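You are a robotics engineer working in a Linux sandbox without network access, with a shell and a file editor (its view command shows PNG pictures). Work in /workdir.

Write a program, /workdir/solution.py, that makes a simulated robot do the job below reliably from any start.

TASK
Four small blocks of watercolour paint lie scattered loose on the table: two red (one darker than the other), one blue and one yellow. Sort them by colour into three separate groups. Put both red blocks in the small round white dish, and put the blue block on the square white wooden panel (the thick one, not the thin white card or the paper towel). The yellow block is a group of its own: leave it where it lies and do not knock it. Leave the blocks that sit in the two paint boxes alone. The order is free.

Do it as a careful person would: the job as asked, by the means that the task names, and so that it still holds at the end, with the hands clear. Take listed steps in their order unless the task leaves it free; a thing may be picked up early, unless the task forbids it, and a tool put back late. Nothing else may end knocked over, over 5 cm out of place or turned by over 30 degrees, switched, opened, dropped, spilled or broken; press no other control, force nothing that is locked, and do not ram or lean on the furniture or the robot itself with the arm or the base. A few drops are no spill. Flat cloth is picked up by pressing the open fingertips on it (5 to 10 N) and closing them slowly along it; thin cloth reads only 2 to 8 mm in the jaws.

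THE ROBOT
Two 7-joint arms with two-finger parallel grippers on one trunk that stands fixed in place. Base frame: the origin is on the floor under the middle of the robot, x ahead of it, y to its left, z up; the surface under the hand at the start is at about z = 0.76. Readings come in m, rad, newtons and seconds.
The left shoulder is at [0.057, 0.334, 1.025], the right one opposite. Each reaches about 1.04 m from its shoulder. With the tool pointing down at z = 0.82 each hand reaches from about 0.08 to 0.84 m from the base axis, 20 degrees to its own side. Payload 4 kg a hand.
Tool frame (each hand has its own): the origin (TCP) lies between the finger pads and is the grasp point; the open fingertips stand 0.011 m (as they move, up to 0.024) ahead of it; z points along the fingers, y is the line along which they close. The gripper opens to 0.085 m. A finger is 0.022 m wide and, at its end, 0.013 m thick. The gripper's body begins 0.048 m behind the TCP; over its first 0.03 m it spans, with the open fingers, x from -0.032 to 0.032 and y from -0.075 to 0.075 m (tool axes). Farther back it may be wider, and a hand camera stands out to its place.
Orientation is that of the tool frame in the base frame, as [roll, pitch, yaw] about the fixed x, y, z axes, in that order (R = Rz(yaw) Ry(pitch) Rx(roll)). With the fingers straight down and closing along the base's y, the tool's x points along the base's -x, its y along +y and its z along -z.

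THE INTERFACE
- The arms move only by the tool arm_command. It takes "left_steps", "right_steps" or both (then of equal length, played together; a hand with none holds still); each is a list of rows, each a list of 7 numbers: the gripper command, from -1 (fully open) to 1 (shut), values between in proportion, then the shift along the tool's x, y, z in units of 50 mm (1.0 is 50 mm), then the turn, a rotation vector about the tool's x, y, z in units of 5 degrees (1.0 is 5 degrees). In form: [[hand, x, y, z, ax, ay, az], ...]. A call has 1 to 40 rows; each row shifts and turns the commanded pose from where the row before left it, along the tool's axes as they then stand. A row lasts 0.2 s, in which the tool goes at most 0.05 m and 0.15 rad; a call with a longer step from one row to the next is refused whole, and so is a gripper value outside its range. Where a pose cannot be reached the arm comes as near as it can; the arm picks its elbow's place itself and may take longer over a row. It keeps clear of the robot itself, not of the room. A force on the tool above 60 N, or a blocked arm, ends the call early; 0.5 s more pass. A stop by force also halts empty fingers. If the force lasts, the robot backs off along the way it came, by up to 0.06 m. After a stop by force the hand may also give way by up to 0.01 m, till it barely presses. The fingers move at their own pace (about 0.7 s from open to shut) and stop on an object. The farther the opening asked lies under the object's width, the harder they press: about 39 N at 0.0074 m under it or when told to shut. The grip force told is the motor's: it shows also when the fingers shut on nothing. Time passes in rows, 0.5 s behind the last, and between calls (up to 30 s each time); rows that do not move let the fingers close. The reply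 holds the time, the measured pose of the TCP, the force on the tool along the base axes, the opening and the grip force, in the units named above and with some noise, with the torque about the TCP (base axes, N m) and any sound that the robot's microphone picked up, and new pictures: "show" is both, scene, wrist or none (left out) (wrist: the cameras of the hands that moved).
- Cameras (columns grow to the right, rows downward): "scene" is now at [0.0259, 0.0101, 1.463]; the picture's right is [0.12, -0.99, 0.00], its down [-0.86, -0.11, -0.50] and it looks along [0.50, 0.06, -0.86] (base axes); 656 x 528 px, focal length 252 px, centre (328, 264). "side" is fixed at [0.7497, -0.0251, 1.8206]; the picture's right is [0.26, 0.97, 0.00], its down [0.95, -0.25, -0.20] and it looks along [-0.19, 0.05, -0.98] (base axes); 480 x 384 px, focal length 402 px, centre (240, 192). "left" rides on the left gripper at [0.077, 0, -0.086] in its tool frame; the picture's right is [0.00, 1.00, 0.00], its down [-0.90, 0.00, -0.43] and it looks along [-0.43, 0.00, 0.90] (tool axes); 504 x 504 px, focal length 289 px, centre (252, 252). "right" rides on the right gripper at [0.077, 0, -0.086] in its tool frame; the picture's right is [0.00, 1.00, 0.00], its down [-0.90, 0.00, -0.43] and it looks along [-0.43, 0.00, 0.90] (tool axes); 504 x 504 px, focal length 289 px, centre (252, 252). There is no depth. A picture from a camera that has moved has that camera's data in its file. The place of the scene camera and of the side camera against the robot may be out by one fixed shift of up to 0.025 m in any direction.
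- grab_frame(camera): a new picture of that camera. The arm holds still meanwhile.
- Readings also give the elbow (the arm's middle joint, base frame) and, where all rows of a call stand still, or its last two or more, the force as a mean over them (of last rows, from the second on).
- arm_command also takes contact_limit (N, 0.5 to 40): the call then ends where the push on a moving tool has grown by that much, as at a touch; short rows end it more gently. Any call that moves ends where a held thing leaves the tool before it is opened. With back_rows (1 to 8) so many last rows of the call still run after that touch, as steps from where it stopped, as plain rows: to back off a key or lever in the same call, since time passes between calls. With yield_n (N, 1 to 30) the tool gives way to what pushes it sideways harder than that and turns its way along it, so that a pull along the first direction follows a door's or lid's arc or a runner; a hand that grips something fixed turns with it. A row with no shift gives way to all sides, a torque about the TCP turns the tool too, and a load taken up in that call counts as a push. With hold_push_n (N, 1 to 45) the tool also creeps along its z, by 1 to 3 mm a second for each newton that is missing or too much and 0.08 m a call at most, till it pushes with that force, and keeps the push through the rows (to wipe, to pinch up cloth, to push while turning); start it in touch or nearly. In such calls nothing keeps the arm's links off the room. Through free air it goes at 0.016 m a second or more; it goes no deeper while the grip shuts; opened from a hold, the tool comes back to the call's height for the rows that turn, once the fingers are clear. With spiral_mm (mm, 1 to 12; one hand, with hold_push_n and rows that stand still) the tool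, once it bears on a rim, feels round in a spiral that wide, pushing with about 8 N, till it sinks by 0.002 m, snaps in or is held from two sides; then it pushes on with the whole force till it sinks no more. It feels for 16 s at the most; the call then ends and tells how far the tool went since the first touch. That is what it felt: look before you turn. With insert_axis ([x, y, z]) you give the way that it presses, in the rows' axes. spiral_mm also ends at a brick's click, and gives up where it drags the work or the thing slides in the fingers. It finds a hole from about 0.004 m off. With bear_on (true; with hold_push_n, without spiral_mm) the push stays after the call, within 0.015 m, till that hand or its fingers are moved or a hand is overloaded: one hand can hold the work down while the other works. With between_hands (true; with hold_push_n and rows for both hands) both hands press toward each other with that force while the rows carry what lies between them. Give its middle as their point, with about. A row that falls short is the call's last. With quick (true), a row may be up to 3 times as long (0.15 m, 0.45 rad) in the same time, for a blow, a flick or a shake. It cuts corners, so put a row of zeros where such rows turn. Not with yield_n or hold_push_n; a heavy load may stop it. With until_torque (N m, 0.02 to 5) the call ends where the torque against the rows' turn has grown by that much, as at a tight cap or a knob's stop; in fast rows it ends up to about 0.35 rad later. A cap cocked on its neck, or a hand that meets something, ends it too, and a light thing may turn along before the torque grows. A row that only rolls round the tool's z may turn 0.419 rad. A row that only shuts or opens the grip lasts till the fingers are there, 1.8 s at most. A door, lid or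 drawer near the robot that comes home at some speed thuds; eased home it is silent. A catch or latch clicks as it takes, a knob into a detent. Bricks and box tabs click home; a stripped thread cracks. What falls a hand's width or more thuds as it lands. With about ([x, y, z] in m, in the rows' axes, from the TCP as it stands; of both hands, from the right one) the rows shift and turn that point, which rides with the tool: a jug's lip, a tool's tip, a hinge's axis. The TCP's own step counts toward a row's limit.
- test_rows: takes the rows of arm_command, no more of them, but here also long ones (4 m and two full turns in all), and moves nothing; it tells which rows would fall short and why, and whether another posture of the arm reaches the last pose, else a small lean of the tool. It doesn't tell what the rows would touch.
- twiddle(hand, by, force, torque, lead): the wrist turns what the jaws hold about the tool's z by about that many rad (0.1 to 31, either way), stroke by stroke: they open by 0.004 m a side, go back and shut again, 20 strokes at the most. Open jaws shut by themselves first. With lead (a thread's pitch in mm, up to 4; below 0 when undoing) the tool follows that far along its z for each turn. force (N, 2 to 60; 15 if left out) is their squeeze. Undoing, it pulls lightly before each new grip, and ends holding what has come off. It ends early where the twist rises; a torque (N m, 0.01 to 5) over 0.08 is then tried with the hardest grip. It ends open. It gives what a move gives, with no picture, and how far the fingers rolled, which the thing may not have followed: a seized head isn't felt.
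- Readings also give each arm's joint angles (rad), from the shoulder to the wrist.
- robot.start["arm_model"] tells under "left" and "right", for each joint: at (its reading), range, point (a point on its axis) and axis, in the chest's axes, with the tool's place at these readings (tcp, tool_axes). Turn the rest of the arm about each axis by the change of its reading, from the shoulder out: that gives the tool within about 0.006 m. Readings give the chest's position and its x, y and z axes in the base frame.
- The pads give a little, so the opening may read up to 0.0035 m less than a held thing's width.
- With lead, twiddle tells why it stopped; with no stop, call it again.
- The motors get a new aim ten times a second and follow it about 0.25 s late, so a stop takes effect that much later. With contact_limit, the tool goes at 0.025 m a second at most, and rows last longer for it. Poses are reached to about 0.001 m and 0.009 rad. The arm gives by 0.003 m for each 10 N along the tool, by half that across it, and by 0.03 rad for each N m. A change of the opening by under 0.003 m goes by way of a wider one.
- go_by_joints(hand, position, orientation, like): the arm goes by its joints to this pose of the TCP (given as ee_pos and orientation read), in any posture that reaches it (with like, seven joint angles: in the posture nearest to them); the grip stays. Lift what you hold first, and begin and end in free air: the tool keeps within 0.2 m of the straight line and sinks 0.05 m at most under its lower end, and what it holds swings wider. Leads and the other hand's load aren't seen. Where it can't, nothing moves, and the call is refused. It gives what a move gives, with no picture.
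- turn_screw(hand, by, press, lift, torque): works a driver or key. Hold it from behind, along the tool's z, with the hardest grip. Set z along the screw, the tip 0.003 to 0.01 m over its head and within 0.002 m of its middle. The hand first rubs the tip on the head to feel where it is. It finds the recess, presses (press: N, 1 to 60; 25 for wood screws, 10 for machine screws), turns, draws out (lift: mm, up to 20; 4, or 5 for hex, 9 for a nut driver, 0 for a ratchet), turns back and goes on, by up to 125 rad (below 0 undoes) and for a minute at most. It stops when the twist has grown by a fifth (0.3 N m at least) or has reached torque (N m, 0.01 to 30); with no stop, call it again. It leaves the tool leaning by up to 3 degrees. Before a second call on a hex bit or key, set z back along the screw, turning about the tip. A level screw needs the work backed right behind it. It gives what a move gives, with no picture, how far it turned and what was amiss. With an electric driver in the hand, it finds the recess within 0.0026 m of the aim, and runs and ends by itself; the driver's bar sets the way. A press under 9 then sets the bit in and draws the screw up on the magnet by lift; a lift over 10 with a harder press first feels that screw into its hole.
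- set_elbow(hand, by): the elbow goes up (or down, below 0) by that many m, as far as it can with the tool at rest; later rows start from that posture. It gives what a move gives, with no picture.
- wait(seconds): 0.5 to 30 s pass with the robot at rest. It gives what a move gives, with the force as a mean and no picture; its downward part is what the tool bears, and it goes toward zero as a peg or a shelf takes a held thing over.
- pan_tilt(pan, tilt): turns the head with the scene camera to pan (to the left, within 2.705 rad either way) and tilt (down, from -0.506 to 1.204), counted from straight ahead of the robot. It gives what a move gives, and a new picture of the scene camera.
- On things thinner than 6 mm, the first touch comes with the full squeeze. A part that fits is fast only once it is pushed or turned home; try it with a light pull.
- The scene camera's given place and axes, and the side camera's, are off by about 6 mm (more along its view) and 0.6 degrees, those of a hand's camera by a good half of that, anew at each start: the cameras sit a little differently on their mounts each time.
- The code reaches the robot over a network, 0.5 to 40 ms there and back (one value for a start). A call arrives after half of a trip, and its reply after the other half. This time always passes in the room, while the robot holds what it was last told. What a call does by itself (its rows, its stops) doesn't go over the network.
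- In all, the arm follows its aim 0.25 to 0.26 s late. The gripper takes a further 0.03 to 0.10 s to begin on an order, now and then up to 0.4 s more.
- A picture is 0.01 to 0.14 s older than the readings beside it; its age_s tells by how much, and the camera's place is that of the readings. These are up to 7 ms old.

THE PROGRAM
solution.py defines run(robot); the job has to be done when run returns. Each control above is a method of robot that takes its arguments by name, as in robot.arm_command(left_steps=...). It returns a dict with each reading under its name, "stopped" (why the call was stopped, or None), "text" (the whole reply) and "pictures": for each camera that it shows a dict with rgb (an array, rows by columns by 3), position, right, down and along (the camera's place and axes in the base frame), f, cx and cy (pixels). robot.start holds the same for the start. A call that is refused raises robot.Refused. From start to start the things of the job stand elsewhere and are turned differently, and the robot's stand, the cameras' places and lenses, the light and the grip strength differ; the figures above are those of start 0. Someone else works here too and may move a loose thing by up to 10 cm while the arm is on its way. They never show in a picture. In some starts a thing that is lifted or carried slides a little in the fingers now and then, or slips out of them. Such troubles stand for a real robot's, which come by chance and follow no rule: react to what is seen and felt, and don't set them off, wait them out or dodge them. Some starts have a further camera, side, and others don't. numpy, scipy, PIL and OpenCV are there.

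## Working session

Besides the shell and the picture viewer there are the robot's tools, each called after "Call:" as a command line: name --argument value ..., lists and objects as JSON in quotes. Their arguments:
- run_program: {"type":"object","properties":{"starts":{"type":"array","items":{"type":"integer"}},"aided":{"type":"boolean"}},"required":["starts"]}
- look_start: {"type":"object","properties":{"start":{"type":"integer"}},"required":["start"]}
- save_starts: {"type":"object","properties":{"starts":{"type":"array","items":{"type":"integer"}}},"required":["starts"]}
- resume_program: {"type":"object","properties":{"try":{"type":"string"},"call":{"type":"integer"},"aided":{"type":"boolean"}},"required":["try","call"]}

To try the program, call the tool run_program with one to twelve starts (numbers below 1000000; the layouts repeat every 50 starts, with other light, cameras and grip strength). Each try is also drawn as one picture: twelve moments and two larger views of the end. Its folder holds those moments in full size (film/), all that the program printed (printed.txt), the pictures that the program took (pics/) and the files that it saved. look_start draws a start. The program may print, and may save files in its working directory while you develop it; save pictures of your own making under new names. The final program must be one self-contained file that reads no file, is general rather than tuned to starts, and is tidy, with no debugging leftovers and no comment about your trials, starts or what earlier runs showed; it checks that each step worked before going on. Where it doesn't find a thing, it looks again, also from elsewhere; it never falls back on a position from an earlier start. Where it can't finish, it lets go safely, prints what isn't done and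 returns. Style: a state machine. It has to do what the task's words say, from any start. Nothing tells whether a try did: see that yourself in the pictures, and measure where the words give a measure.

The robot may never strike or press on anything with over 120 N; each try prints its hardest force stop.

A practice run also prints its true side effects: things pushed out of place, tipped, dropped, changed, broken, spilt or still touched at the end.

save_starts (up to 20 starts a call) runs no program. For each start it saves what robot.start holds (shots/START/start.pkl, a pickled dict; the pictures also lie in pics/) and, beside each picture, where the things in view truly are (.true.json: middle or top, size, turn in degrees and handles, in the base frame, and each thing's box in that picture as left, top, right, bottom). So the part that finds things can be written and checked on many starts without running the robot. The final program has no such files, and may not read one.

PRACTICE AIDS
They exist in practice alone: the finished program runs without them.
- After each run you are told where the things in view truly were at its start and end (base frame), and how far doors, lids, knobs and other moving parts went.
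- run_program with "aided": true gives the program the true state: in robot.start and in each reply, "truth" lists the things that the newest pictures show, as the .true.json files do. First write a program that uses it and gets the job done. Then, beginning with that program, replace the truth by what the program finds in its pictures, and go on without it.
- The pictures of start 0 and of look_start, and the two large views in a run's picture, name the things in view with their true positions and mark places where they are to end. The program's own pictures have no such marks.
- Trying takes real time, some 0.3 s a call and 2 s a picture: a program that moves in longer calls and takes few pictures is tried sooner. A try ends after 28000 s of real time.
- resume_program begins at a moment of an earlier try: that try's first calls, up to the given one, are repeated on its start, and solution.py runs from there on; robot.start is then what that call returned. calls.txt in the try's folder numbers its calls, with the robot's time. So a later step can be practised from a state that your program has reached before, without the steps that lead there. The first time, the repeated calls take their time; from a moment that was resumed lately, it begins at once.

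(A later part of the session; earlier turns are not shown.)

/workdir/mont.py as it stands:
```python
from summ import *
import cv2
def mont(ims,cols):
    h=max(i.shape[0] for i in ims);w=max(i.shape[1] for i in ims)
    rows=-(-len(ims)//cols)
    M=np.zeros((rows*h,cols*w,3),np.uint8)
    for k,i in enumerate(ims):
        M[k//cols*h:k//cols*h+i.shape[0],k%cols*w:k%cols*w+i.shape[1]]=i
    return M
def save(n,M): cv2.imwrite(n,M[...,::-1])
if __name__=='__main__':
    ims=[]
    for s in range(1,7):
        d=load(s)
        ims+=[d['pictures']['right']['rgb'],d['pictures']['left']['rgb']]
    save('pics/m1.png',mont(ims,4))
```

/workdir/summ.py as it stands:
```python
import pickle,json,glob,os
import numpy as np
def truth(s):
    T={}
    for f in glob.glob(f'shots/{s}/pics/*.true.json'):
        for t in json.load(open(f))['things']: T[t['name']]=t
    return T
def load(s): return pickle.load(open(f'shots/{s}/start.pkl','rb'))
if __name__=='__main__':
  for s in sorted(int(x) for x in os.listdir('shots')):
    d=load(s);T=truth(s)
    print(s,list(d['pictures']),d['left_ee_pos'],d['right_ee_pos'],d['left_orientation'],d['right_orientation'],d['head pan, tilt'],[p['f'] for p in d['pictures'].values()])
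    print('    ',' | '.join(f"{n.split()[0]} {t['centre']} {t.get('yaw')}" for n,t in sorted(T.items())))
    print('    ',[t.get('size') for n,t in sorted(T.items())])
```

View /workdir/pics/m1.png

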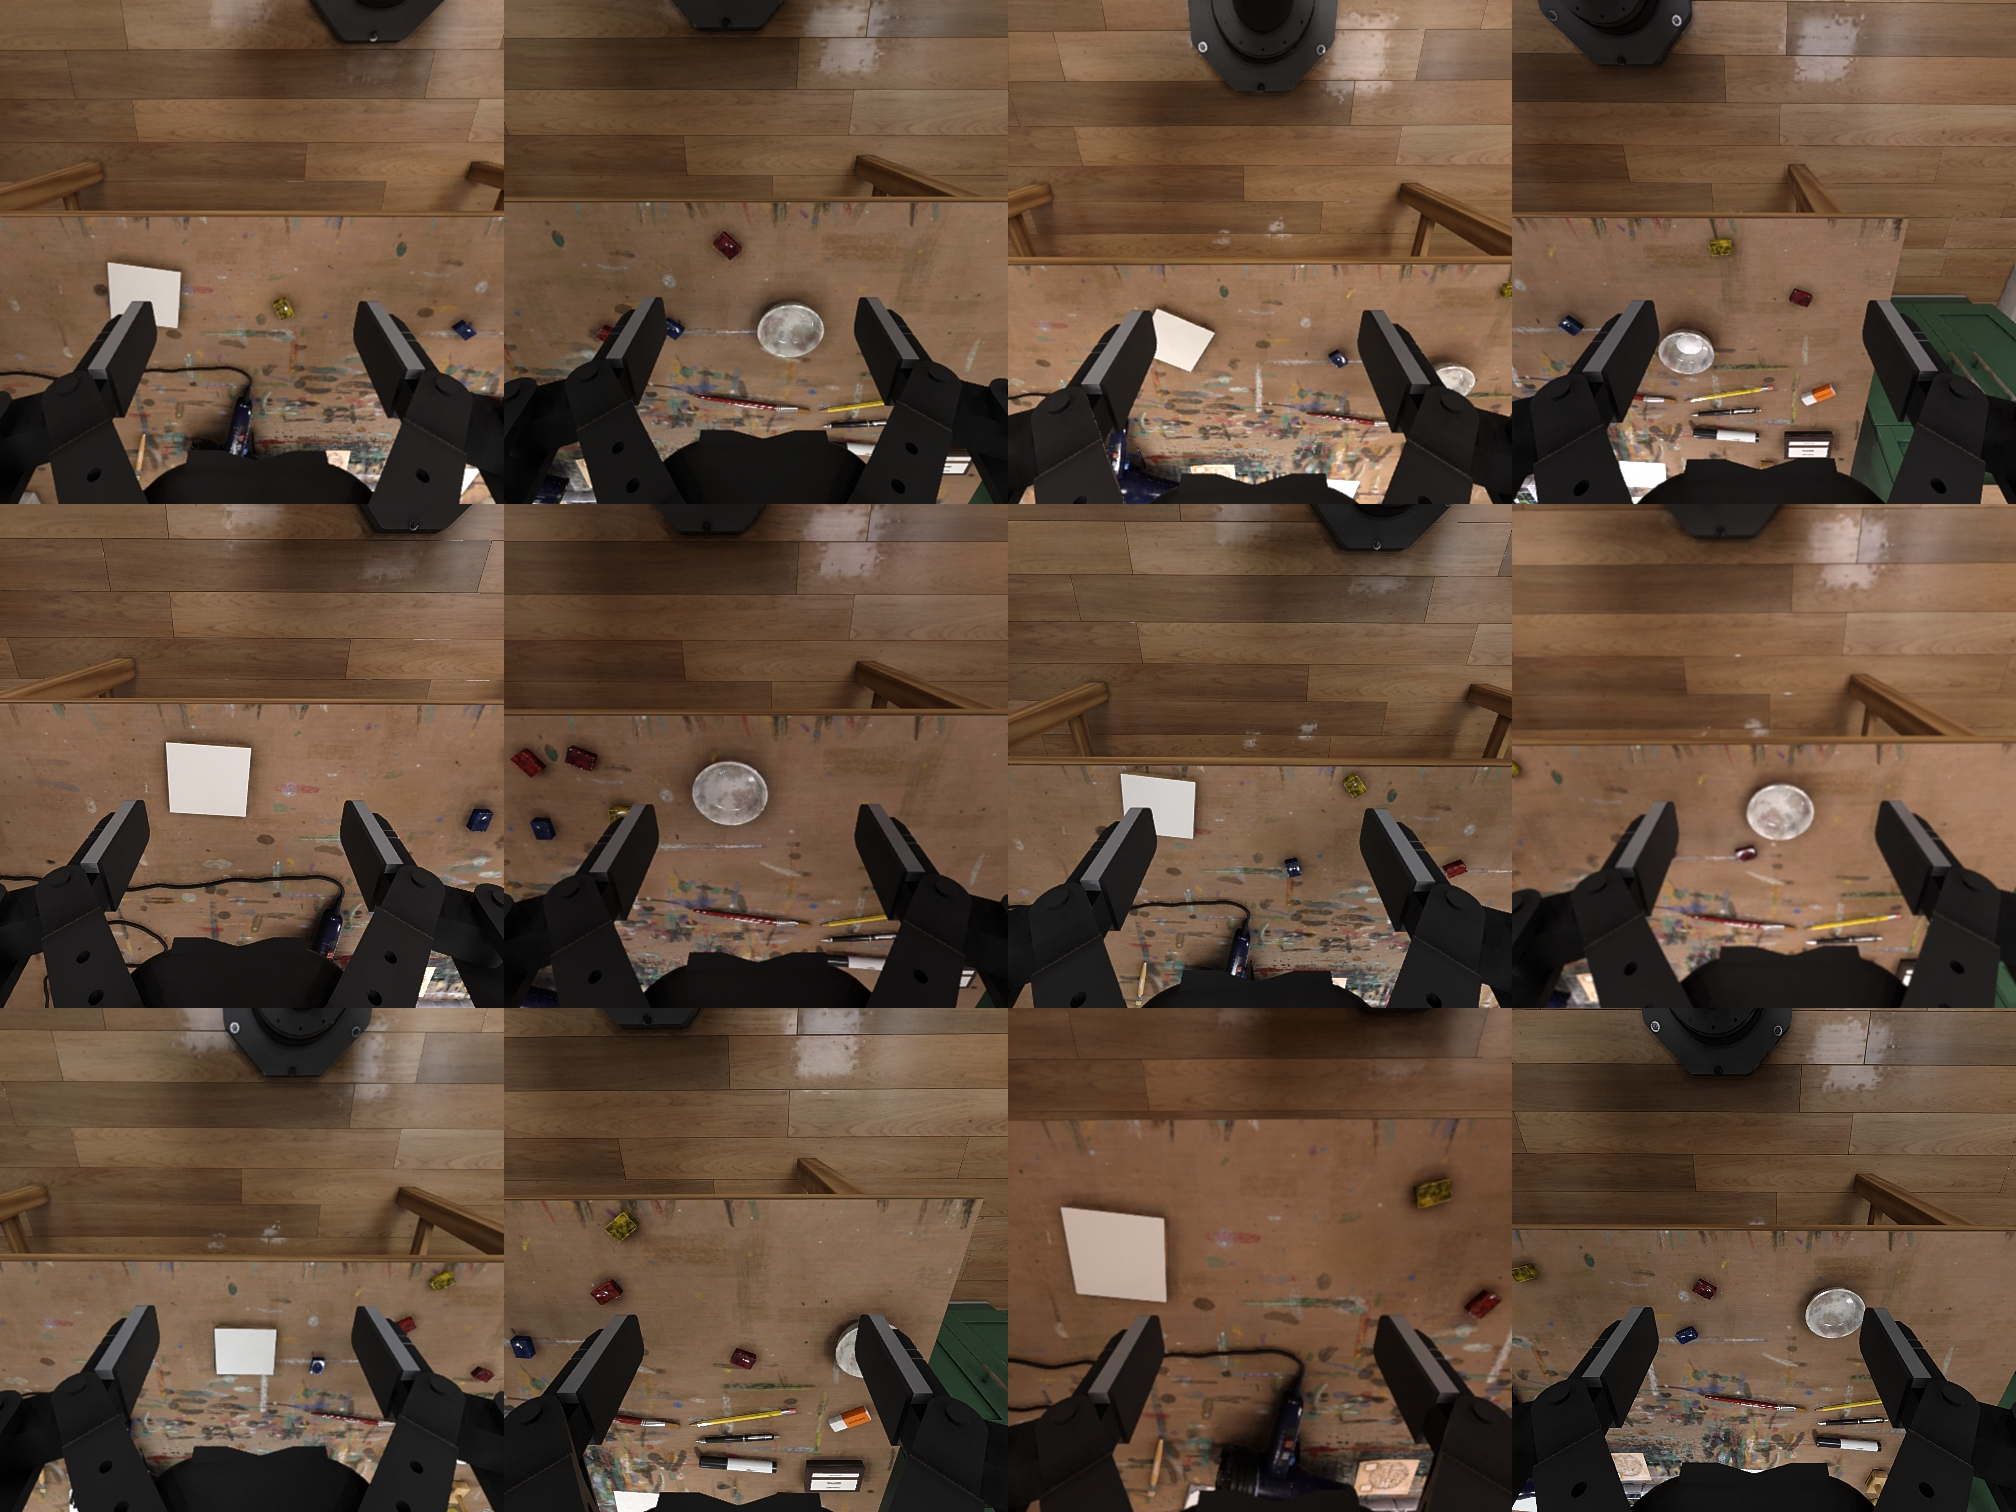

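```bash
cd /workdir; python3 - <<'E'
from mont import *
ims=[load(s)['pictures']['scene']['rgb'] for s in (1,2,14,18,23,27)]
save('pics/m2.png',mont(ims,3))
S={}
for s in range(30):
    for n,t in truth(s).items():
        S.setdefault(n,set()).add((tuple(t.get('size',[])),tuple(t.get('foot_top_z',[]))))
for n in S: print(n,S[n])
E
```

```text
crimson paint pan {((0.021, 0.032, 0.01), (0.76, 0.77))}
mixing dish {((0.09, 0.088, 0.029), (0.76, 0.789))}
scarlet paint pan {((0.021, 0.032, 0.01), (0.76, 0.77))}
cobalt blue paint pan {((0.021, 0.032, 0.01), (0.76, 0.77))}
white painting panel {((0.102, 0.102, 0.01), (0.76, 0.769))}
lemon yellow paint pan {((0.021, 0.032, 0.01), (0.76, 0.77))}
pencil {((0.172, 0.008, 0.008), (0.76, 0.768))}
wide wash brush {((0.2, 0.012, 0.011), (0.76, 0.771))}
eraser {((0.062, 0.022, 0.012), (0.76, 0.772))}
dryer heat switch {((), ())}
dryer speed switch {((), ())}
cool shot button {((), ())}
dryer filter lid {((), ())}
```

View /workdir/pics/m2.png

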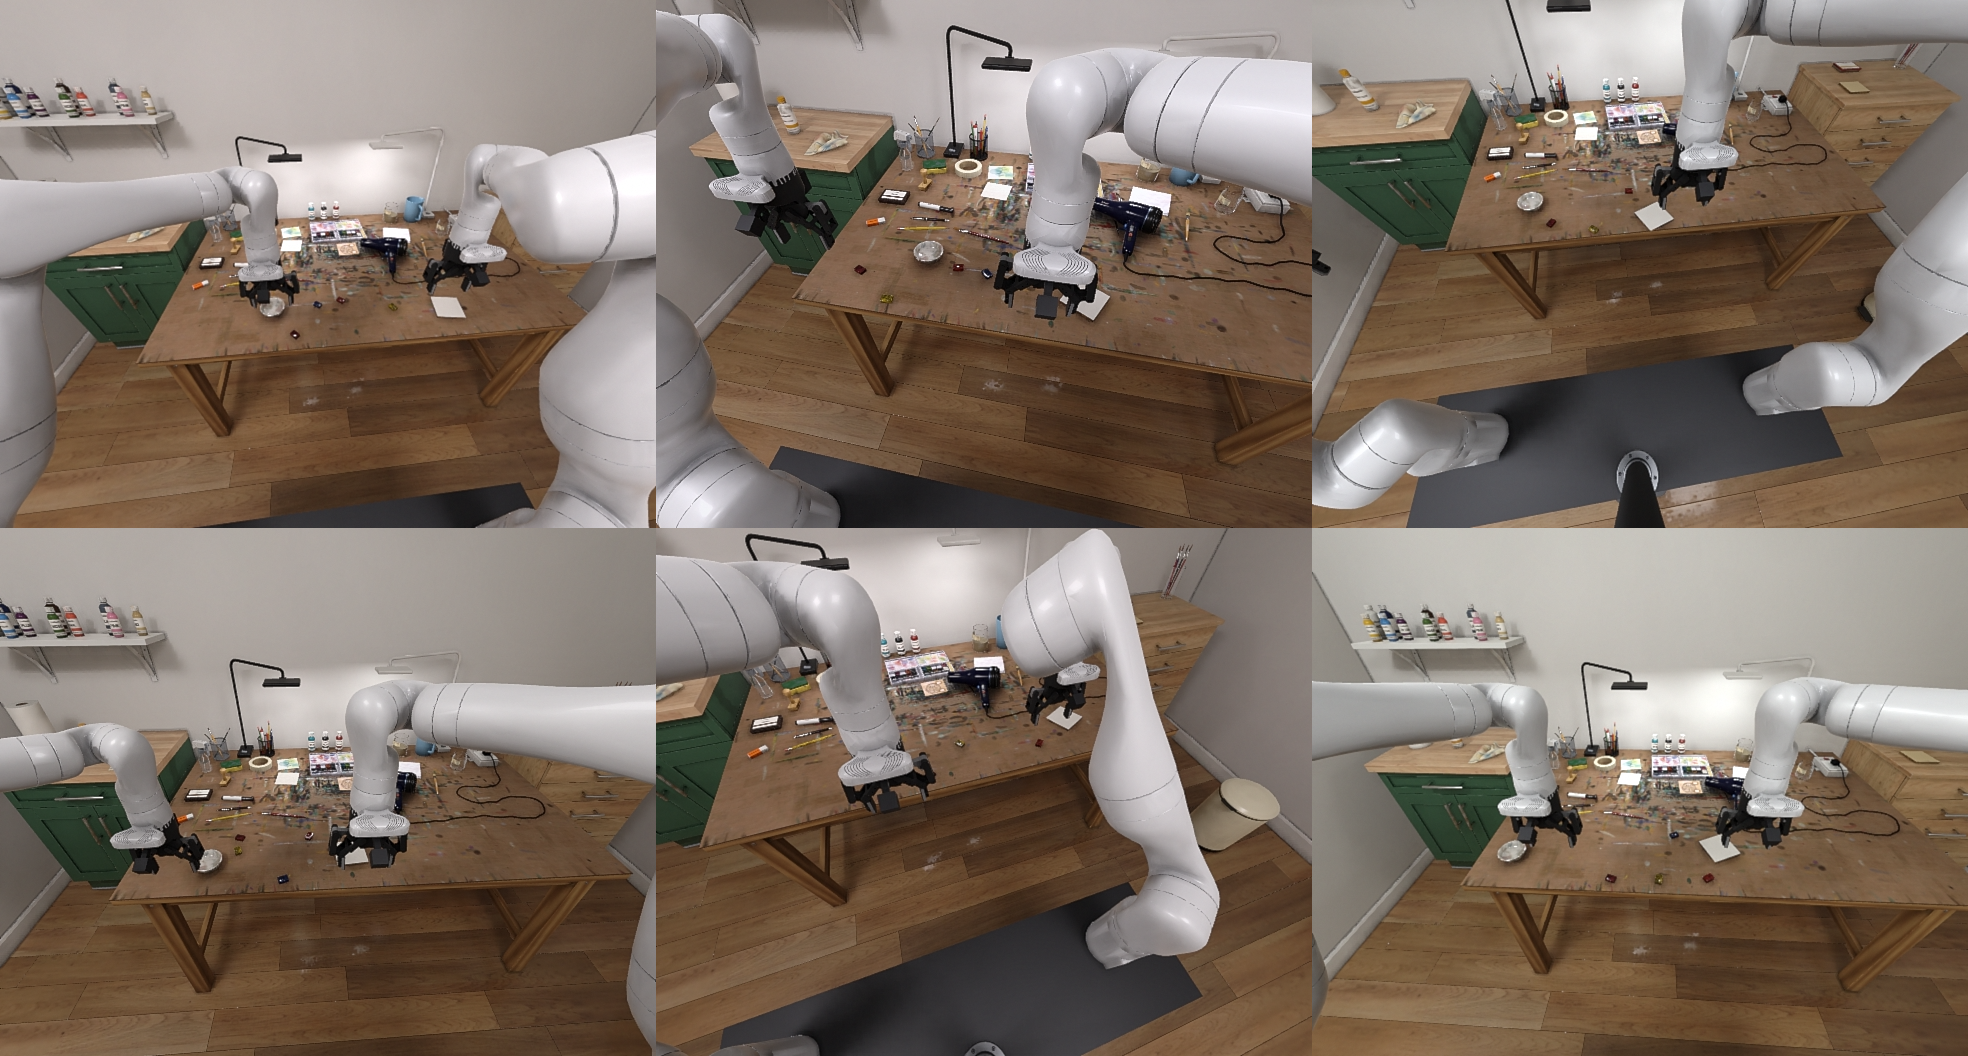

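```bash
cd /workdir; cat > kin.py <<'E'
from summ import *
from scipy.spatial.transform import Rotation as Rot
def rv(v): return Rot.from_rotvec(v).as_matrix()
class Arm:
    def __init__(s,m,chest):
        s.at=np.array(m['at']);s.P=np.array(m['point'])+chest;s.A=np.array(m['axis']);s.A/=np.linalg.norm(s.A,axis=1)[:,None]
        s.t=np.array(m['tcp'])+chest;s.R=np.array(m['tool_axes']).T;s.rng=np.array(m['range'])
    def fk(s,q):
        R=np.eye(3);t=np.zeros(3);ps=[];ax=[]
        for i in range(7):
            p=R@s.P[i]+t;a=R@s.A[i];ps.append(p);ax.append(a)
            r=rv(a*(q[i]-s.at[i]));R=r@R;t=r@(t-p)+p
        return R@s.t+t,R@s.R,np.array(ps),np.array(ax)
    def ik(s,q,p,R):
        q=np.array(q,float)
        for _ in range(100):
            p0,R0,ps,ax=s.fk(q)
            e=np.r_[p-p0,0.3*Rot.from_matrix(R@R0.T).as_rotvec()]
            if np.linalg.norm(e)<1e-4:break
            J=np.vstack([np.cross(ax,p0-ps).T,0.3*ax.T])
            d=J.T@np.linalg.solve(J@J.T+1e-4*np.eye(6),e)
            q+=d*min(1,0.2/np.abs(d).max())
        return q,np.linalg.norm(e)
def pose(yaw,tilt):
    return rv([0,0,yaw])@rv([0,-tilt,0])@np.diag([1.,-1,-1])
if __name__=='__main__':
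  np.set_printoptions(precision=2,suppress=True)
  for s in range(30):
    d=load(s);print(s,d['left_joint angles'],d['right_joint angles'])
  d=load(0)
  for h,sg in(('left',1),('right',-1)):
    a=Arm(d['arm_model'][h],np.array(d['chest position']))
    print(np.linalg.norm(np.diff(np.vstack([a.P[[1,3,5]],a.t]),axis=0),axis=1).tolist())
    q=a.at.copy();q[6]-=np.pi
    for p in([.6,.3,1.0],[.6,.3,.77],[.6,-.1,.77],[.7,.5,.77],[.8,0,.77]):
      p=np.array(p)*[1,sg,1]
      for yaw in(-1.5,0,1.5):
        for t in (0,.44):
            q1,e=a.ik(q,p,pose(yaw,t));print(h,p,yaw,t,q1,round(e,4))
E
python3 kin.py
```

```text
0 [-0.628, 0.611, -1.199, 1.525, 0.572, 1.398, 2.534] [0.017, 0.583, -0.688, 1.265, 0.36, 1.414, 2.466]
1 [0.183, 0.632, -0.545, 1.203, 0.316, 1.389, 2.445] [0.513, 0.431, 0.925, 1.491, -0.346, 1.391, -2.71]
2 [0.347, 0.269, 0.836, 1.578, -0.202, 1.384, -2.634] [0.766, 0.342, -0.035, 1.395, 0.012, 1.405, 2.339]
3 [0.031, 0.588, -0.632, 1.34, 0.346, 1.321, 2.473] [0.206, 0.597, 0.876, 1.389, -0.456, 1.367, -2.466]
4 [0.124, 0.555, -0.501, 1.26, 0.26, 1.389, 2.534] [0.71, 0.503, 1.22, 1.56, -0.476, 1.414, -2.595]
5 [-0.377, 0.581, -0.737, 1.398, 0.391, 1.311, 2.765] [0.026, 0.353, -0.641, 1.464, 0.211, 1.395, 2.468]
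6 [-0.068, 0.367, -0.766, 1.473, 0.255, 1.405, 2.435] [0.494, 0.764, 1.157, 1.37, -0.695, 1.44, -2.505]
7 [2.36, -0.792, 1.401, 1.571, 0.785, 1.689, 2.234] [0.393, 0.41, -0.281, 1.354, 0.112, 1.391, 2.47]
8 [0.188, 0.34, -0.449, 1.393, 0.147, 1.442, 2.508] [-0.379, 0.545, -0.984, 1.524, 0.463, 1.321, 2.487]
9 [0.433, 0.579, 1.045, 1.552, -0.511, 1.309, -2.464] [0.36, 0.506, -0.382, 1.48, 0.195, 1.192, 2.37]
10 [0.503, 0.489, 0.826, 1.494, -0.363, 1.318, -2.787] [0.014, 0.559, -0.623, 1.34, 0.325, 1.344, 2.505]
11 [0.122, 0.578, -0.518, 1.293, 0.281, 1.342, 2.51] [-0.805, 0.634, -1.518, 1.574, 0.634, 1.536, 2.416]
12 [-0.436, 0.29, -0.689, 1.576, 0.187, 1.342, 2.868] [0.648, 0.283, -0.129, 1.436, 0.037, 1.424, 2.367]
13 [-0.675, 0.574, -1.295, 1.4, 0.552, 1.567, 2.569] [-0.168, 0.588, -0.801, 1.491, 0.435, 1.246, 2.454]
14 [-0.752, 0.442, 0.017, 1.499, -0.009, 1.201, -2.37] [-0.148, 0.318, -0.77, 1.541, 0.223, 1.374, 2.501]
15 [-0.778, 0.503, -1.297, 1.613, 0.489, 1.401, 2.569] [-0.178, 0.312, -0.805, 1.51, 0.225, 1.414, 2.505]
16 [0.155, 0.614, -0.508, 1.306, 0.295, 1.295, 2.477] [-0.782, 0.604, -1.482, 1.536, 0.6, 1.548, 2.445]
17 [0.649, 0.557, 1.241, 1.574, -0.534, 1.395, -2.499] [0.133, 0.602, -0.546, 1.265, 0.305, 1.356, 2.475]
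18 [-0.641, 0.749, -1.197, 1.518, 0.705, 1.358, 2.527] [0.152, 0.401, -0.567, 1.415, 0.215, 1.388, 2.419]
19 [0.117, 0.337, -0.52, 1.433, 0.168, 1.415, 2.501] [-0.801, 0.606, -1.499, 1.543, 0.604, 1.552, 2.447]
20 [-0.026, 0.284, -0.595, 1.518, 0.161, 1.388, 2.562] [-0.269, 0.541, -0.878, 1.484, 0.422, 1.312, 2.496]
21 [-0.548, 0.318, -0.85, 1.571, 0.244, 1.363, 2.813] [0.457, 0.513, -0.286, 1.408, 0.147, 1.241, 2.384]
22 [-0.304, 0.546, -0.901, 1.52, 0.438, 1.288, 2.492] [-0.539, 0.553, -1.248, 1.403, 0.522, 1.546, 2.47]
23 [0.698, 0.323, -0.086, 1.508, 0.028, 1.311, 2.354] [0.546, 0.7, 1.22, 1.419, -0.654, 1.466, -2.484]
24 [0.251, 0.374, -0.419, 1.365, 0.15, 1.436, 2.477] [-0.538, 0.578, -1.011, 1.571, 0.504, 1.276, 2.592]
25 [0.602, 0.466, 1.143, 1.496, -0.424, 1.45, -2.59] [0.223, 0.642, -0.492, 1.21, 0.295, 1.358, 2.449]
26 [-0.74, 0.494, -1.262, 1.595, 0.476, 1.403, 2.574] [0.375, 0.38, -0.276, 1.321, 0.101, 1.454, 2.499]
27 [-0.108, 0.38, -0.482, 1.482, 0.178, 1.323, 2.754] [-0.356, 0.578, -1.075, 1.408, 0.506, 1.449, 2.433]
28 [-0.009, 0.576, -0.705, 1.283, 0.367, 1.408, 2.47] [-0.717, 0.684, -1.468, 1.607, 0.682, 1.477, 2.344]
29 [-0.08, 0.346, -0.426, 1.414, 0.141, 1.41, 2.796] [0.014, 0.56, -0.616, 1.353, 0.323, 1.328, 2.506]
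[0.4208327696365862, 0.3145026073023879, 0.3095002100160839]
left [0.6 0.3 1. ] -1.5 0 [-0.48  0.96 -1.41  1.17  0.95  1.68  0.83] 0.0001
left [0.6 0.3 1. ] -1.5 0.44 [-0.74  1.12 -1.62  1.23  0.79  1.5   0.94] 0.0
left [0.6 0.3 1. ] 0 0 [-0.42  0.81 -1.08  1.17  0.69  1.53 -0.52] 0.0
left [0.6 0.3 1. ] 0 0.44 [-0.66  0.56 -1.13  1.71  0.85  0.88 -0.76] 0.0
left [0.6 0.3 1. ] 1.5 0 [-0.3   0.69 -0.71  1.17  0.43  1.43 -1.86] 0.0001
left [0.6 0.3 1. ] 1.5 0.44 [ 0.01  0.71 -0.58  1.18  0.76  1.57 -2.09] 0.0
left [0.6  0.3  0.77] -1.5 0 [-0.5   1.23 -1.19  1.47  1.17  1.25  0.66] 0.0
left [0.6  0.3  0.77] -1.5 0.44 [-0.77  1.41 -1.38  1.48  1.03  1.11  0.94] 0.0
left [0.6  0.3  0.77] 0 0 [-0.4   1.06 -0.89  1.47  0.9   1.04 -0.7 ] 0.0
left [0.6  0.3  0.77] 0 0.44 [-0.28  0.81 -0.51  1.98  1.7   0.37 -1.63] 0.0001
left [0.6  0.3  0.77] 1.5 0 [-0.25  0.94 -0.55  1.48  0.58  0.89 -1.99] 0.0
left [0.6  0.3  0.77] 1.5 0.44 [ 0.08  0.98 -0.4   1.44  0.87  1.1  -2.37] 0.0001
left [ 0.6  -0.1   0.77] -1.5 0 [ 0.43  1.38 -1.11  0.67  1.09  1.45  0.48] 0.0
left [ 0.6  -0.1   0.77] -1.5 0.44 [ 0.06  1.38 -1.26  1.18  1.1   0.95  0.4 ] 0.0001
left [ 0.6  -0.1   0.77] 0 0 [ 0.46  1.31 -0.84  0.67  0.82  1.37 -0.96] 0.0001
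left [ 0.6  -0.1   0.77] 0 0.44 [ 0.52  1.1  -0.62  1.26  1.2   0.91 -1.56] 0.0
left [ 0.6  -0.1   0.77] 1.5 0 [ 0.53  1.25 -0.53  0.68  0.52  1.3  -2.36] 0.0
left [ 0.6  -0.1   0.77] 1.5 0.44 [ 0.85  1.58 -0.54 -0.11  0.89  1.9  -2.21] 0.0309
left [0.7  0.5  0.77] -1.5 0 [-0.59  1.36 -1.19  0.87  1.16  1.43  1.29] 0.0
left [0.7  0.5  0.77] -1.5 0.44 [-0.69  1.51 -1.41  0.61  0.96  1.54  1.61] 0.0
left [0.7  0.5  0.77] 0 0 [-0.55  1.27 -0.92  0.87  0.91  1.32 -0.13] 0.0
left [0.7  0.5  0.77] 0 0.44 [-0.77  1.1  -0.85  1.5   1.2   0.58 -0.55] 0.0
left [0.7  0.5  0.77] 1.5 0 [-0.46  1.19 -0.6   0.88  0.59  1.21 -1.51] 0.0
left [0.7  0.5  0.77] 1.5 0.44 [-0.23  1.12 -0.4   1.07  0.91  1.13 -1.92] 0.0
left [0.8  0.   0.77] -1.5 0 [ 0.37  1.54 -1.87  0.16  1.87  1.53  0.97] 0.054
left [0.8  0.   0.77] -1.5 0.44 [ 0.27  1.56 -1.56  0.03  1.14  1.41  1.23] 0.019
left [0.8  0.   0.77] 0 0 [ 0.38  1.49 -1.08  0.12  1.07  1.52 -0.49] 0.0593
left [0.8  0.   0.77] 0 0.44 [ 0.31  1.33 -0.75  0.67  1.11  1.01 -0.91] 0.0
left [0.8  0.   0.77] 1.5 0 [ 0.46  1.54 -0.78 -0.1   0.77  1.6  -1.88] 0.0613
left [0.8  0.   0.77] 1.5 0.44 [ 0.55  1.5  -0.64  0.12  1.    1.64 -2.08] 0.1
[0.4207907793666586, 0.3144174613471714, 0.3095010339239595]
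right [ 0.6 -0.3  1. ] -1.5 0 [-0.11  0.61 -0.3   1.18  0.17  1.37 -1.68] 0.0
right [ 0.6 -0.3  1. ] -1.5 0.44 [ 0.2   0.65 -0.17  1.19  0.53  1.46 -1.95] 0.0
right [ 0.6 -0.3  1. ] 0 0 [-0.28  0.67 -0.66  1.17  0.4   1.42 -0.33] 0.0
right [ 0.6 -0.3  1. ] 0 0.44 [-0.41  0.39 -0.66  1.72  0.48  0.71 -0.46] 0.0
right [ 0.6 -0.3  1. ] 1.5 0 [-0.41  0.79 -1.02  1.17  0.65  1.51  1.  ] 0.0
right [ 0.6 -0.3  1. ] 1.5 0.44 [-0.72  0.91 -1.23  1.23  0.43  1.34  1.18] 0.0
right [ 0.6  -0.3   0.77] -1.5 0 [-0.07  0.87 -0.21  1.49  0.23  0.8  -1.73] 0.0
right [ 0.6  -0.3   0.77] -1.5 0.44 [ 0.28  0.93 -0.02  1.45  0.56  0.95 -2.17] 0.0
right [ 0.6  -0.3   0.77] 0 0 [-0.24  0.94 -0.53  1.48  0.56  0.88 -0.48] 0.0
right [ 0.6  -0.3   0.77] 0 0.44 [ 0.14  0.73  0.09  1.99  0.97 -0.03 -1.06] 0.0
right [ 0.6  -0.3   0.77] 1.5 0 [-0.39  1.05 -0.86  1.47  0.88  1.03  0.81] 0.0
right [ 0.6  -0.3   0.77] 1.5 0.44 [-0.72  1.23 -1.1   1.48  0.72  0.92  1.13] 0.0
right [0.6  0.1  0.77] -1.5 0 [ 0.61  1.21 -0.22  0.69  0.22  1.26 -2.26] 0.0001
right [0.6  0.1  0.77] -1.5 0.44 [ 0.84  1.61 -0.26 -0.18  0.61  1.93 -2.19] 0.0286
right [0.6  0.1  0.77] 0 0 [ 0.53  1.25 -0.54  0.68  0.53  1.3  -0.87] 0.0
right [0.6  0.1  0.77] 0 0.44 [ 0.67  1.02 -0.28  1.27  0.88  0.73 -1.41] 0.0
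right [0.6  0.1  0.77] 1.5 0 [ 0.47  1.31 -0.82  0.67  0.81  1.37  0.55] 0.0
right [0.6  0.1  0.77] 1.5 0.44 [ 0.11  1.26 -1.    1.18  0.79  0.81  0.54] 0.0
right [ 0.7  -0.5   0.77] -1.5 0 [-0.34  1.12 -0.22  0.89  0.22  1.15 -1.34] 0.0
right [ 0.7  -0.5   0.77] -1.5 0.44 [-0.07  1.08 -0.01  1.08  0.54  0.99 -1.74] 0.0001
right [ 0.7  -0.5   0.77] 0 0 [-0.45  1.18 -0.55  0.88  0.54  1.2   0.01] 0.0
right [ 0.7  -0.5   0.77] 0 0.44 [-0.61  0.97 -0.5   1.51  0.72  0.38 -0.23] 0.0
right [ 0.7  -0.5   0.77] 1.5 0 [-0.53  1.25 -0.86  0.87  0.85  1.29  1.39] 0.0
right [ 0.7  -0.5   0.77] 1.5 0.44 [-0.67  1.43 -1.08  0.61  0.64  1.46  1.69] 0.0
right [ 0.8  -0.    0.77] -1.5 0 [ 0.44  1.55 -0.42 -0.11  0.41  1.63 -1.89] 0.0612
right [ 0.8  -0.    0.77] -1.5 0.44 [ 0.57  1.52 -0.28  0.04  0.64  1.66 -2.03] 0.1009
right [ 0.8  -0.    0.77] 0 0 [ 0.39  1.47 -0.72  0.12  0.7   1.5  -0.47] 0.0598
right [ 0.8  -0.    0.77] 0 0.44 [ 0.38  1.28 -0.42  0.68  0.76  0.91 -0.82] 0.0
right [ 0.8  -0.    0.77] 1.5 0 [ 0.45  1.52 -1.35 -0.04  1.34  1.52  1.09] 0.0563
right [ 0.8  -0.    0.77] 1.5 0.44 [ 0.25  1.55 -1.22  0.07  0.8   1.4   1.22] 0.0187
```

```bash
cd /workdir; cat > solution.py <<'E'
import numpy as np, pickle
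from scipy.spatial.transform import Rotation as Rot
def rv(v): return Rot.from_rotvec(v).as_matrix()
def aim(yaw,tilt): return rv([0,0,yaw])@rv([0,-tilt,0])@np.diag([1.,-1,-1])
class B:
    def __init__(s,robot):
        s.r=robot;s.last=robot.start;s.g={'left':-1,'right':-1};s.shots=[];s.T={}
        s.note(robot.start)
    def note(s,rep):
        s.last=rep
        t=rep.get('truth')
        if t:
            for x in (t['things'] if isinstance(t,dict) else t): s.T[x['name'].split()[0]]=x
        return rep
    def pose(s,h): return np.array(s.last[h+'_ee_pos']),Rot.from_euler('xyz',s.last[h+'_orientation']).as_matrix()
    def rows(s,h,p,R,step):
        p0,R0=s.pose(h);w=Rot.from_matrix(R0.T@R).as_rotvec()
        n=int(max(1,np.ceil(np.linalg.norm(p-p0)/step),np.ceil(np.linalg.norm(w)/0.12)))
        return [[s.g[h],*map(float,(R0@rv(w*i/n)).T@(p-p0)/n/0.05),*map(float,np.degrees(w/n)/5)] for i in range(n)]
    def move(s,h,p,R,step=0.04,**k):
        p=np.array(p,float)
        rep=s.note(s.r.arm_command(**{h+'_steps':s.rows(h,p,R,step)},**k))
        p1,R1=s.pose(h)
        print(h,'t',rep['time'],'err mm',np.round((p1-p)*1000,1),'rad',round(np.linalg.norm(Rot.from_matrix(R1.T@R).as_rotvec()),4),'z',p1[2],rep['stopped'],rep[h+'_wrist_force'],rep[h+'_gripper_width'],rep[h+'_grip_force'],rep[h+'_joint angles'])
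        return rep
    def grip(s,h,w):
        s.g[h]=float(1-2*w/0.085)
        rep=s.note(s.r.arm_command(**{h+'_steps':[[s.g[h],0,0,0,0,0,0]]}))
        print('grip',w,rep['time'],rep[h+'_gripper_width'],rep[h+'_grip_force'],rep[h+'_wrist_force'],rep[h+'_ee_pos'])
    def pic(s,h,tag):
        rep=s.note(s.r.grab_frame(camera=h))
        s.shots.append(dict(tag=tag,hand=h,pic=rep['pictures'][h],pose=s.pose(h),width=rep[h+'_gripper_width'],truth=dict(s.T)))
        return rep
def run(robot):
    b=B(robot)
    print(robot.start.get('truth'))
    for h,sg in(('left',1),('right',-1)):
        try:
            rep=b.note(robot.go_by_joints(hand=h,position=[0.5,0.42*sg,1.03],orientation=list(map(float,Rot.from_matrix(aim(0,0.2)).as_euler('xyz'))),like=[-0.5,0.5,-0.6,1.6,0.4,0.9,-0.2]))
            print(rep['text'])
        except robot.Refused as e: print('refused',e);return
    for h,sg in(('left',1),('right',-1)):
        for p,yaw,t in(([0.55,0.14*sg,1.02],0,0.44),([0.62,0.2*sg,0.95],1.0,0.1),([0.62,0.3*sg,0.95],-1.0,0.1),([0.55,0.46*sg,1.02],0,0.44)):
            b.move(h,p,aim(yaw,t));rep=b.pic(h,'survey')
    print(rep['text'])
    for name,goal,off in(('scarlet','mixing',0.012),('crimson','mixing',-0.012),('cobalt','white',0)):
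        h,sg=('left',1) if goal=='mixing' else ('right',-1)
        t=b.T[name];c=np.array(t['centre']);yaw=(np.radians(t['yaw'])+np.pi)%np.pi-np.pi/2
        R=aim(yaw,0)
        b.move(h,[c[0],c[1],0.90],R);b.pic(h,'hover')
        c=np.array(b.T[name]['centre'])
        b.move(h,[c[0],c[1],0.82],R);b.pic(h,'near')
        b.grip(h,0.042)
        b.move(h,[c[0],c[1],0.795],R)
        rep=b.move(h,[c[0],c[1],0.775],R,step=0.001,contact_limit=3);print(rep['text'])
        b.move(h,[c[0],c[1],0.786],R);b.pic(h,'low')
        b.grip(h,0.0)
        b.move(h,[c[0],c[1],0.84],R);b.pic(h,'held')
        g=np.array(b.T[goal]['centre']);R=aim(0,0)
        b.move(h,[g[0]-0.02,g[1],0.88],R);b.pic(h,'goal')
        g=np.array(b.T[goal]['centre'])
        b.move(h,[g[0],g[1]+off,0.81],R)
        rep=b.move(h,[g[0],g[1]+off,0.78],R,step=0.001,contact_limit=2);print(rep['text'])
        b.pic(h,'set')
        b.grip(h,0.028)
        b.move(h,[g[0],g[1],0.88],R);b.grip(h,0.085);b.pic(h,'after')
        if name!='scarlet': b.move(h,[0.5,0.46*sg,1.02],aim(0,0.2))
    pickle.dump(b.shots,open('shots.pkl','wb'))
E
```

```text
(no output)
```

Call:
run_program --starts '[0]' --aided true

```text
start 0: the program crashed; ended at 18 s after 4 calls; force stops 0; side effects: none; picture: runs/003_start0/film.png
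truly, at the start (base frame, m): crimson paint pan middle [0.661, 0.284, 0.765], turned -149.0 degrees; mixing dish middle [0.671, 0.384, 0.775], turned -123.0 degrees; scarlet paint pan middle [0.561, 0.034, 0.765], turned -149.0 degrees; cobalt blue paint pan middle [0.613, 0.037, 0.765], turned 121.0 degrees; white painting panel middle [0.693, -0.336, 0.765], turned -70.0 degrees; lemon yellow paint pan middle [0.713, 0.151, 0.765], turned 86.0 degrees; pencil middle [0.85, 0.28, 0.764], turned -78.0 degrees
truly, at the end (base frame, m): crimson paint pan middle [0.661, 0.284, 0.765], turned -149.0 degrees; mixing dish middle [0.671, 0.384, 0.775], turned -123.0 degrees; scarlet paint pan middle [0.561, 0.034, 0.765], turned -149.0 degrees; cobalt blue paint pan middle [0.613, 0.037, 0.765], turned 121.0 degrees; white painting panel middle [0.693, -0.336, 0.765], turned -70.0 degrees; lemon yellow paint pan middle [0.713, 0.151, 0.765], turned 86.0 degrees; wide wash brush middle [0.85, 0.08, 0.765], turned 78.0 degrees; pencil middle [0.85, 0.28, 0.764], turned -78.0 degrees
: 7.9
left_ee_pos: [0.4999, 0.42, 1.0306]
left_orientation: [-3.138, -0.199, 0.002]
left_wrist_force: [-0.1, 0.4, -0.2]
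left_moment: [0.0, -0.01, -0.04]
left_gripper_width: 0.0851
left_grip_force: 0.2
left_joint angles: [-0.747, 0.284, -0.667, 1.663, 0.176, 1.058, 0.045]
left_elbow: [0.1411, 0.4113, 1.4319]
right_ee_pos: [0.5268, -0.1324, 1.0223]
right_orientation: [3.14, 0.0, 3.141]
right_wrist_force: [0.0, -0.6, 0.7]
right_moment: [0.03, 0.01, 0.0]
right_gripper_width: 0.0852
right_grip_force: 0.0
right_joint angles: [0.017, 0.583, -0.688, 1.265, 0.36, 1.414, 2.464]
right_elbow: [0.2891, -0.3326, 1.378]
chest position: [0.0, 0.0, 1.0247]
chest axes: [[1.0, 0.0, 0.0], [0.0, 1.0, 0.0], [0.0, 0.0, 1.0]]
head pan, tilt: [0.124, 1.042]
time: 15.6
left_ee_pos: [0.4998, 0.42, 1.0304]
left_orientation: [-3.138, -0.199, 0.002]
left_wrist_force: [0.3, -0.8, -0.5]
left_moment: [-0.01, 0.0, 0.03]
left_gripper_width: 0.0851
left_grip_force: 0.1
left_joint angles: [-0.747, 0.284, -0.667, 1.663, 0.176, 1.058, 0.045]
left_elbow: [0.1411, 0.4113, 1.4319]
right_ee_pos: [0.5002, -0.4203, 1.0301]
right_orientation: [3.139, -0.2, -0.002]
right_wrist_force: [-0.5, 0.1, -0.3]
right_moment: [-0.04, -0.01, -0.01]
right_gripper_width: 0.0852
right_grip_force: 0.1
right_joint angles: [-0.735, 0.281, -0.646, 1.665, 0.168, 1.054, 0.054]
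right_elbow: [0.1385, -0.4114, 1.4301]
chest position: [0.0, 0.0, 1.0247]
chest axes: [[1.0, 0.0, 0.0], [0.0, 1.0, 0.0], [0.0, 0.0, 1.0]]
head pan, tilt: [0.124, 1.042]
left t 17.8 err mm [1.1 0.3 1.7] rad 0.0051 z 1.0217 None [0.0, -0.3, 0.9] 0.0851 0.1 [0.024, 0.349, -0.618, 1.684, 0.579, 0.862, -0.894]
Traceback (most recent call last):
  File "solution.py", line 44, in run
    b.move(h,p,aim(yaw,t));rep=b.pic(h,'survey')
                               ~~~~~^^^^^^^^^^^^
  File "solution.py", line 32, in pic
    s.shots.append(dict(tag=tag,hand=h,pic=rep['pictures'][h],pose=s.pose(h),width=rep[h+'_gripper_width'],truth=dict(s.T)))
                                                                   ~~~~~~^^^
  File "solution.py", line 15, in pose
    def pose(s,h): return np.array(s.last[h+'_ee_pos']),Rot.from_euler('xyz',s.last[h+'_orientation']).as_matrix()
                                   ~~~~~~^^^^^^^^^^^^^
KeyError: 'left_ee_pos'
```

```bash
cd /workdir; sed -i "s/        s.last=rep/        s.last={**s.last,**rep}/; s/width=rep\[h/width=s.last[h/" solution.py; ls -R runs/003_start0; head -c 600 runs/003_start0/printed.txt
```

```text
runs/003_start0:
calls.txt
film
film.png
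pics
printed.txt
solution.py

runs/003_start0/film:
00_0s.png
01_0s.png
02_8s.png
03_8s.png
04_8s.png
05_8s.png
06_16s.png
07_16s.png
08_16s.png
09_16s.png
10_18s.png
11_18s.png

runs/003_start0/pics:
000_left.json
000_left.png
000_right.json
000_right.png
000_scene.json
000_scene.png
000_side.json
000_side.png
006_left.json
006_left.png
[{'name': 'crimson paint pan', 'centre': [0.661, 0.284, 0.765], 'size': [0.021, 0.032, 0.01], 'yaw': -149.0, 'tilt': 0, 'foot_top_z': [0.76, 0.77]}, {'name': 'mixing dish', 'centre': [0.671, 0.384, 0.775], 'size': [0.09, 0.088, 0.029], 'yaw': -123.0, 'tilt': 0, 'foot_top_z': [0.76, 0.789]}, {'name': 'scarlet paint pan', 'centre': [0.561, 0.034, 0.765], 'size': [0.021, 0.032, 0.01], 'yaw': -149.0, 'tilt': 0, 'foot_top_z': [0.76, 0.77]}, {'name': 'cobalt blue paint pan', 'centre': [0.613, 0.037, 0.765], 'size': [0.021, 0.032, 0.01], 'yaw': 121.0, 'tilt': 0, 'foot_top_z': [0.76, 0.77]}, {'name': 
```

Call:
run_program --starts '[0]' --aided true

```text
start 0: the program ran to its end; ended at 116 s after 83 calls; force stops 0; side effects: none; picture: runs/004_start0/film.png
truly, at the start (base frame, m): crimson paint pan middle [0.661, 0.284, 0.765], turned -149.0 degrees; mixing dish middle [0.671, 0.384, 0.775], turned -123.0 degrees; scarlet paint pan middle [0.561, 0.034, 0.765], turned -149.0 degrees; cobalt blue paint pan middle [0.613, 0.037, 0.765], turned 121.0 degrees; white painting panel middle [0.693, -0.336, 0.765], turned -70.0 degrees; lemon yellow paint pan middle [0.713, 0.151, 0.765], turned 86.0 degrees; pencil middle [0.85, 0.28, 0.764], turned -78.0 degrees
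truly, at the end (base frame, m): crimson paint pan middle [0.669, 0.377, 0.772], turned -90.0 degrees; mixing dish middle [0.668, 0.387, 0.775], turned -121.0 degrees; scarlet paint pan middle [0.666, 0.398, 0.772], turned -90.0 degrees; cobalt blue paint pan middle [0.692, -0.338, 0.774], turned 90.0 degrees; white painting panel middle [0.693, -0.336, 0.765], turned -70.0 degrees; lemon yellow paint pan middle [0.713, 0.151, 0.765], turned 86.0 degrees; eraser middle [0.85, 0.45, 0.766], turned -60.0 degrees
truly, parts that move: ink pad lid turns from 0 (shut) to 125 (open) degrees: -0 at the start, -0 to -0 on the way, -0 at the end; dryer filter lid turns from 0 (shut) to 110 (open) degrees: -0 at the start, -0 to -0 on the way, -0 at the end
right hand): the force on the tool changed by as much as was asked; the commanded pose now lies on the row's line, as far along as the tool got
right t 101.0 err mm [-0.8 -0.1 -0.6] rad 0.0078 z 0.7854 None [-1.6, -0.2, 0.4] 0.042 0.1 [0.365, 1.187, -0.67, 0.855, 0.646, 1.267, -0.344]
grip 0.0 102.2 0.0211 38.9 [-0.1, 0.1, 0.0] [0.6123, 0.0366, 0.7858]
right t 103.2 err mm [-2.2  0.5 -0.5] rad 0.0039 z 0.8395 None [-0.9, 0.1, -2.0] 0.0211 38.8 [0.372, 1.117, -0.675, 0.822, 0.616, 1.353, -0.318]
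right t 105.8 err mm [4.1 1.2 1.8] rad 0.0052 z 0.8818 None [0.8, 0.9, 0.4] 0.0211 38.8 [-0.265, 0.951, -0.627, 1.028, 0.517, 1.302, -0.276]
right t 106.8 err mm [-0.4 -1.  -0.8] rad 0.0073 z 0.8092 None [-0.1, -0.3, 0.8] 0.0211 39.0 [-0.253, 1.065, -0.6, 1.033, 0.565, 1.189, -0.305]
right t 110.2 err mm [-1.5 -1.7 15.4] rad 0.0056 z 0.7954 stopped in row 15 (right hand): the force on the tool changed by as much as was asked; the commanded pose now lies on the row's line, as far along as the tool got [0.5, 0.3, -0.8] 0.0211 39.0 [-0.253, 1.079, -0.592, 1.047, 0.569, 1.161, -0.309]
time: 110.2
left_ee_pos: [0.4974, 0.4616, 1.0187]
left_orientation: [3.14, -0.195, 0.0]
left_wrist_force: [-0.7, 0.1, -0.8]
left_moment: [-0.03, 0.01, -0.01]
left_gripper_width: 0.0853
left_grip_force: 0.1
left_joint angles: [-0.902, 0.344, -0.763, 1.656, 0.227, 1.047, 0.098]
left_elbow: [0.1402, 0.4412, 1.4238]
right_ee_pos: [0.6915, -0.3377, 0.7954]
right_orientation: [3.14, -0.002, -0.005]
right_wrist_force: [0.5, 0.3, -0.8]
right_moment: [-0.02, 0.03, 0.01]
right_gripper_width: 0.0211
right_grip_force: 39.0
right_joint angles: [-0.253, 1.079, -0.592, 1.047, 0.569, 1.161, -0.309]
right_elbow: [0.4155, -0.4302, 1.226]
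right joints allow a turn about the tool's z of: [3.491, -3.491]
chest position: [0.0, 0.0, 1.0247]
chest axes: [[1.0, 0.0, 0.0], [0.0, 1.0, 0.0], [0.0, 0.0, 1.0]]
head pan, tilt: [0.124, 1.042]
stopped in row 15 (right hand): the force on the tool changed by as much as was asked; the commanded pose now lies on the row's line, as far along as the tool got
grip 0.028 111.2 0.028 0.0 [-0.9, 0.3, 0.5] [0.6915, -0.3376, 0.7953]
right t 112.4 err mm [-1.1 -0.8  2.8] rad 0.0075 z 0.8828 None [-0.2, -0.5, -0.2] 0.028 0.0 [-0.248, 0.981, -0.613, 0.953, 0.508, 1.332, -0.251]
grip 0.085 113.7 0.085 0.1 [-0.1, 0.3, -0.1] [0.6921, -0.3363, 0.8822]
right t 115.9 err mm [-1.7  2.3 -0.8] rad 0.0043 z 1.0192 None [-0.5, 0.6, 0.2] 0.085 0.0 [-0.953, 0.36, -0.85, 1.663, 0.274, 1.044, 0.047]
```

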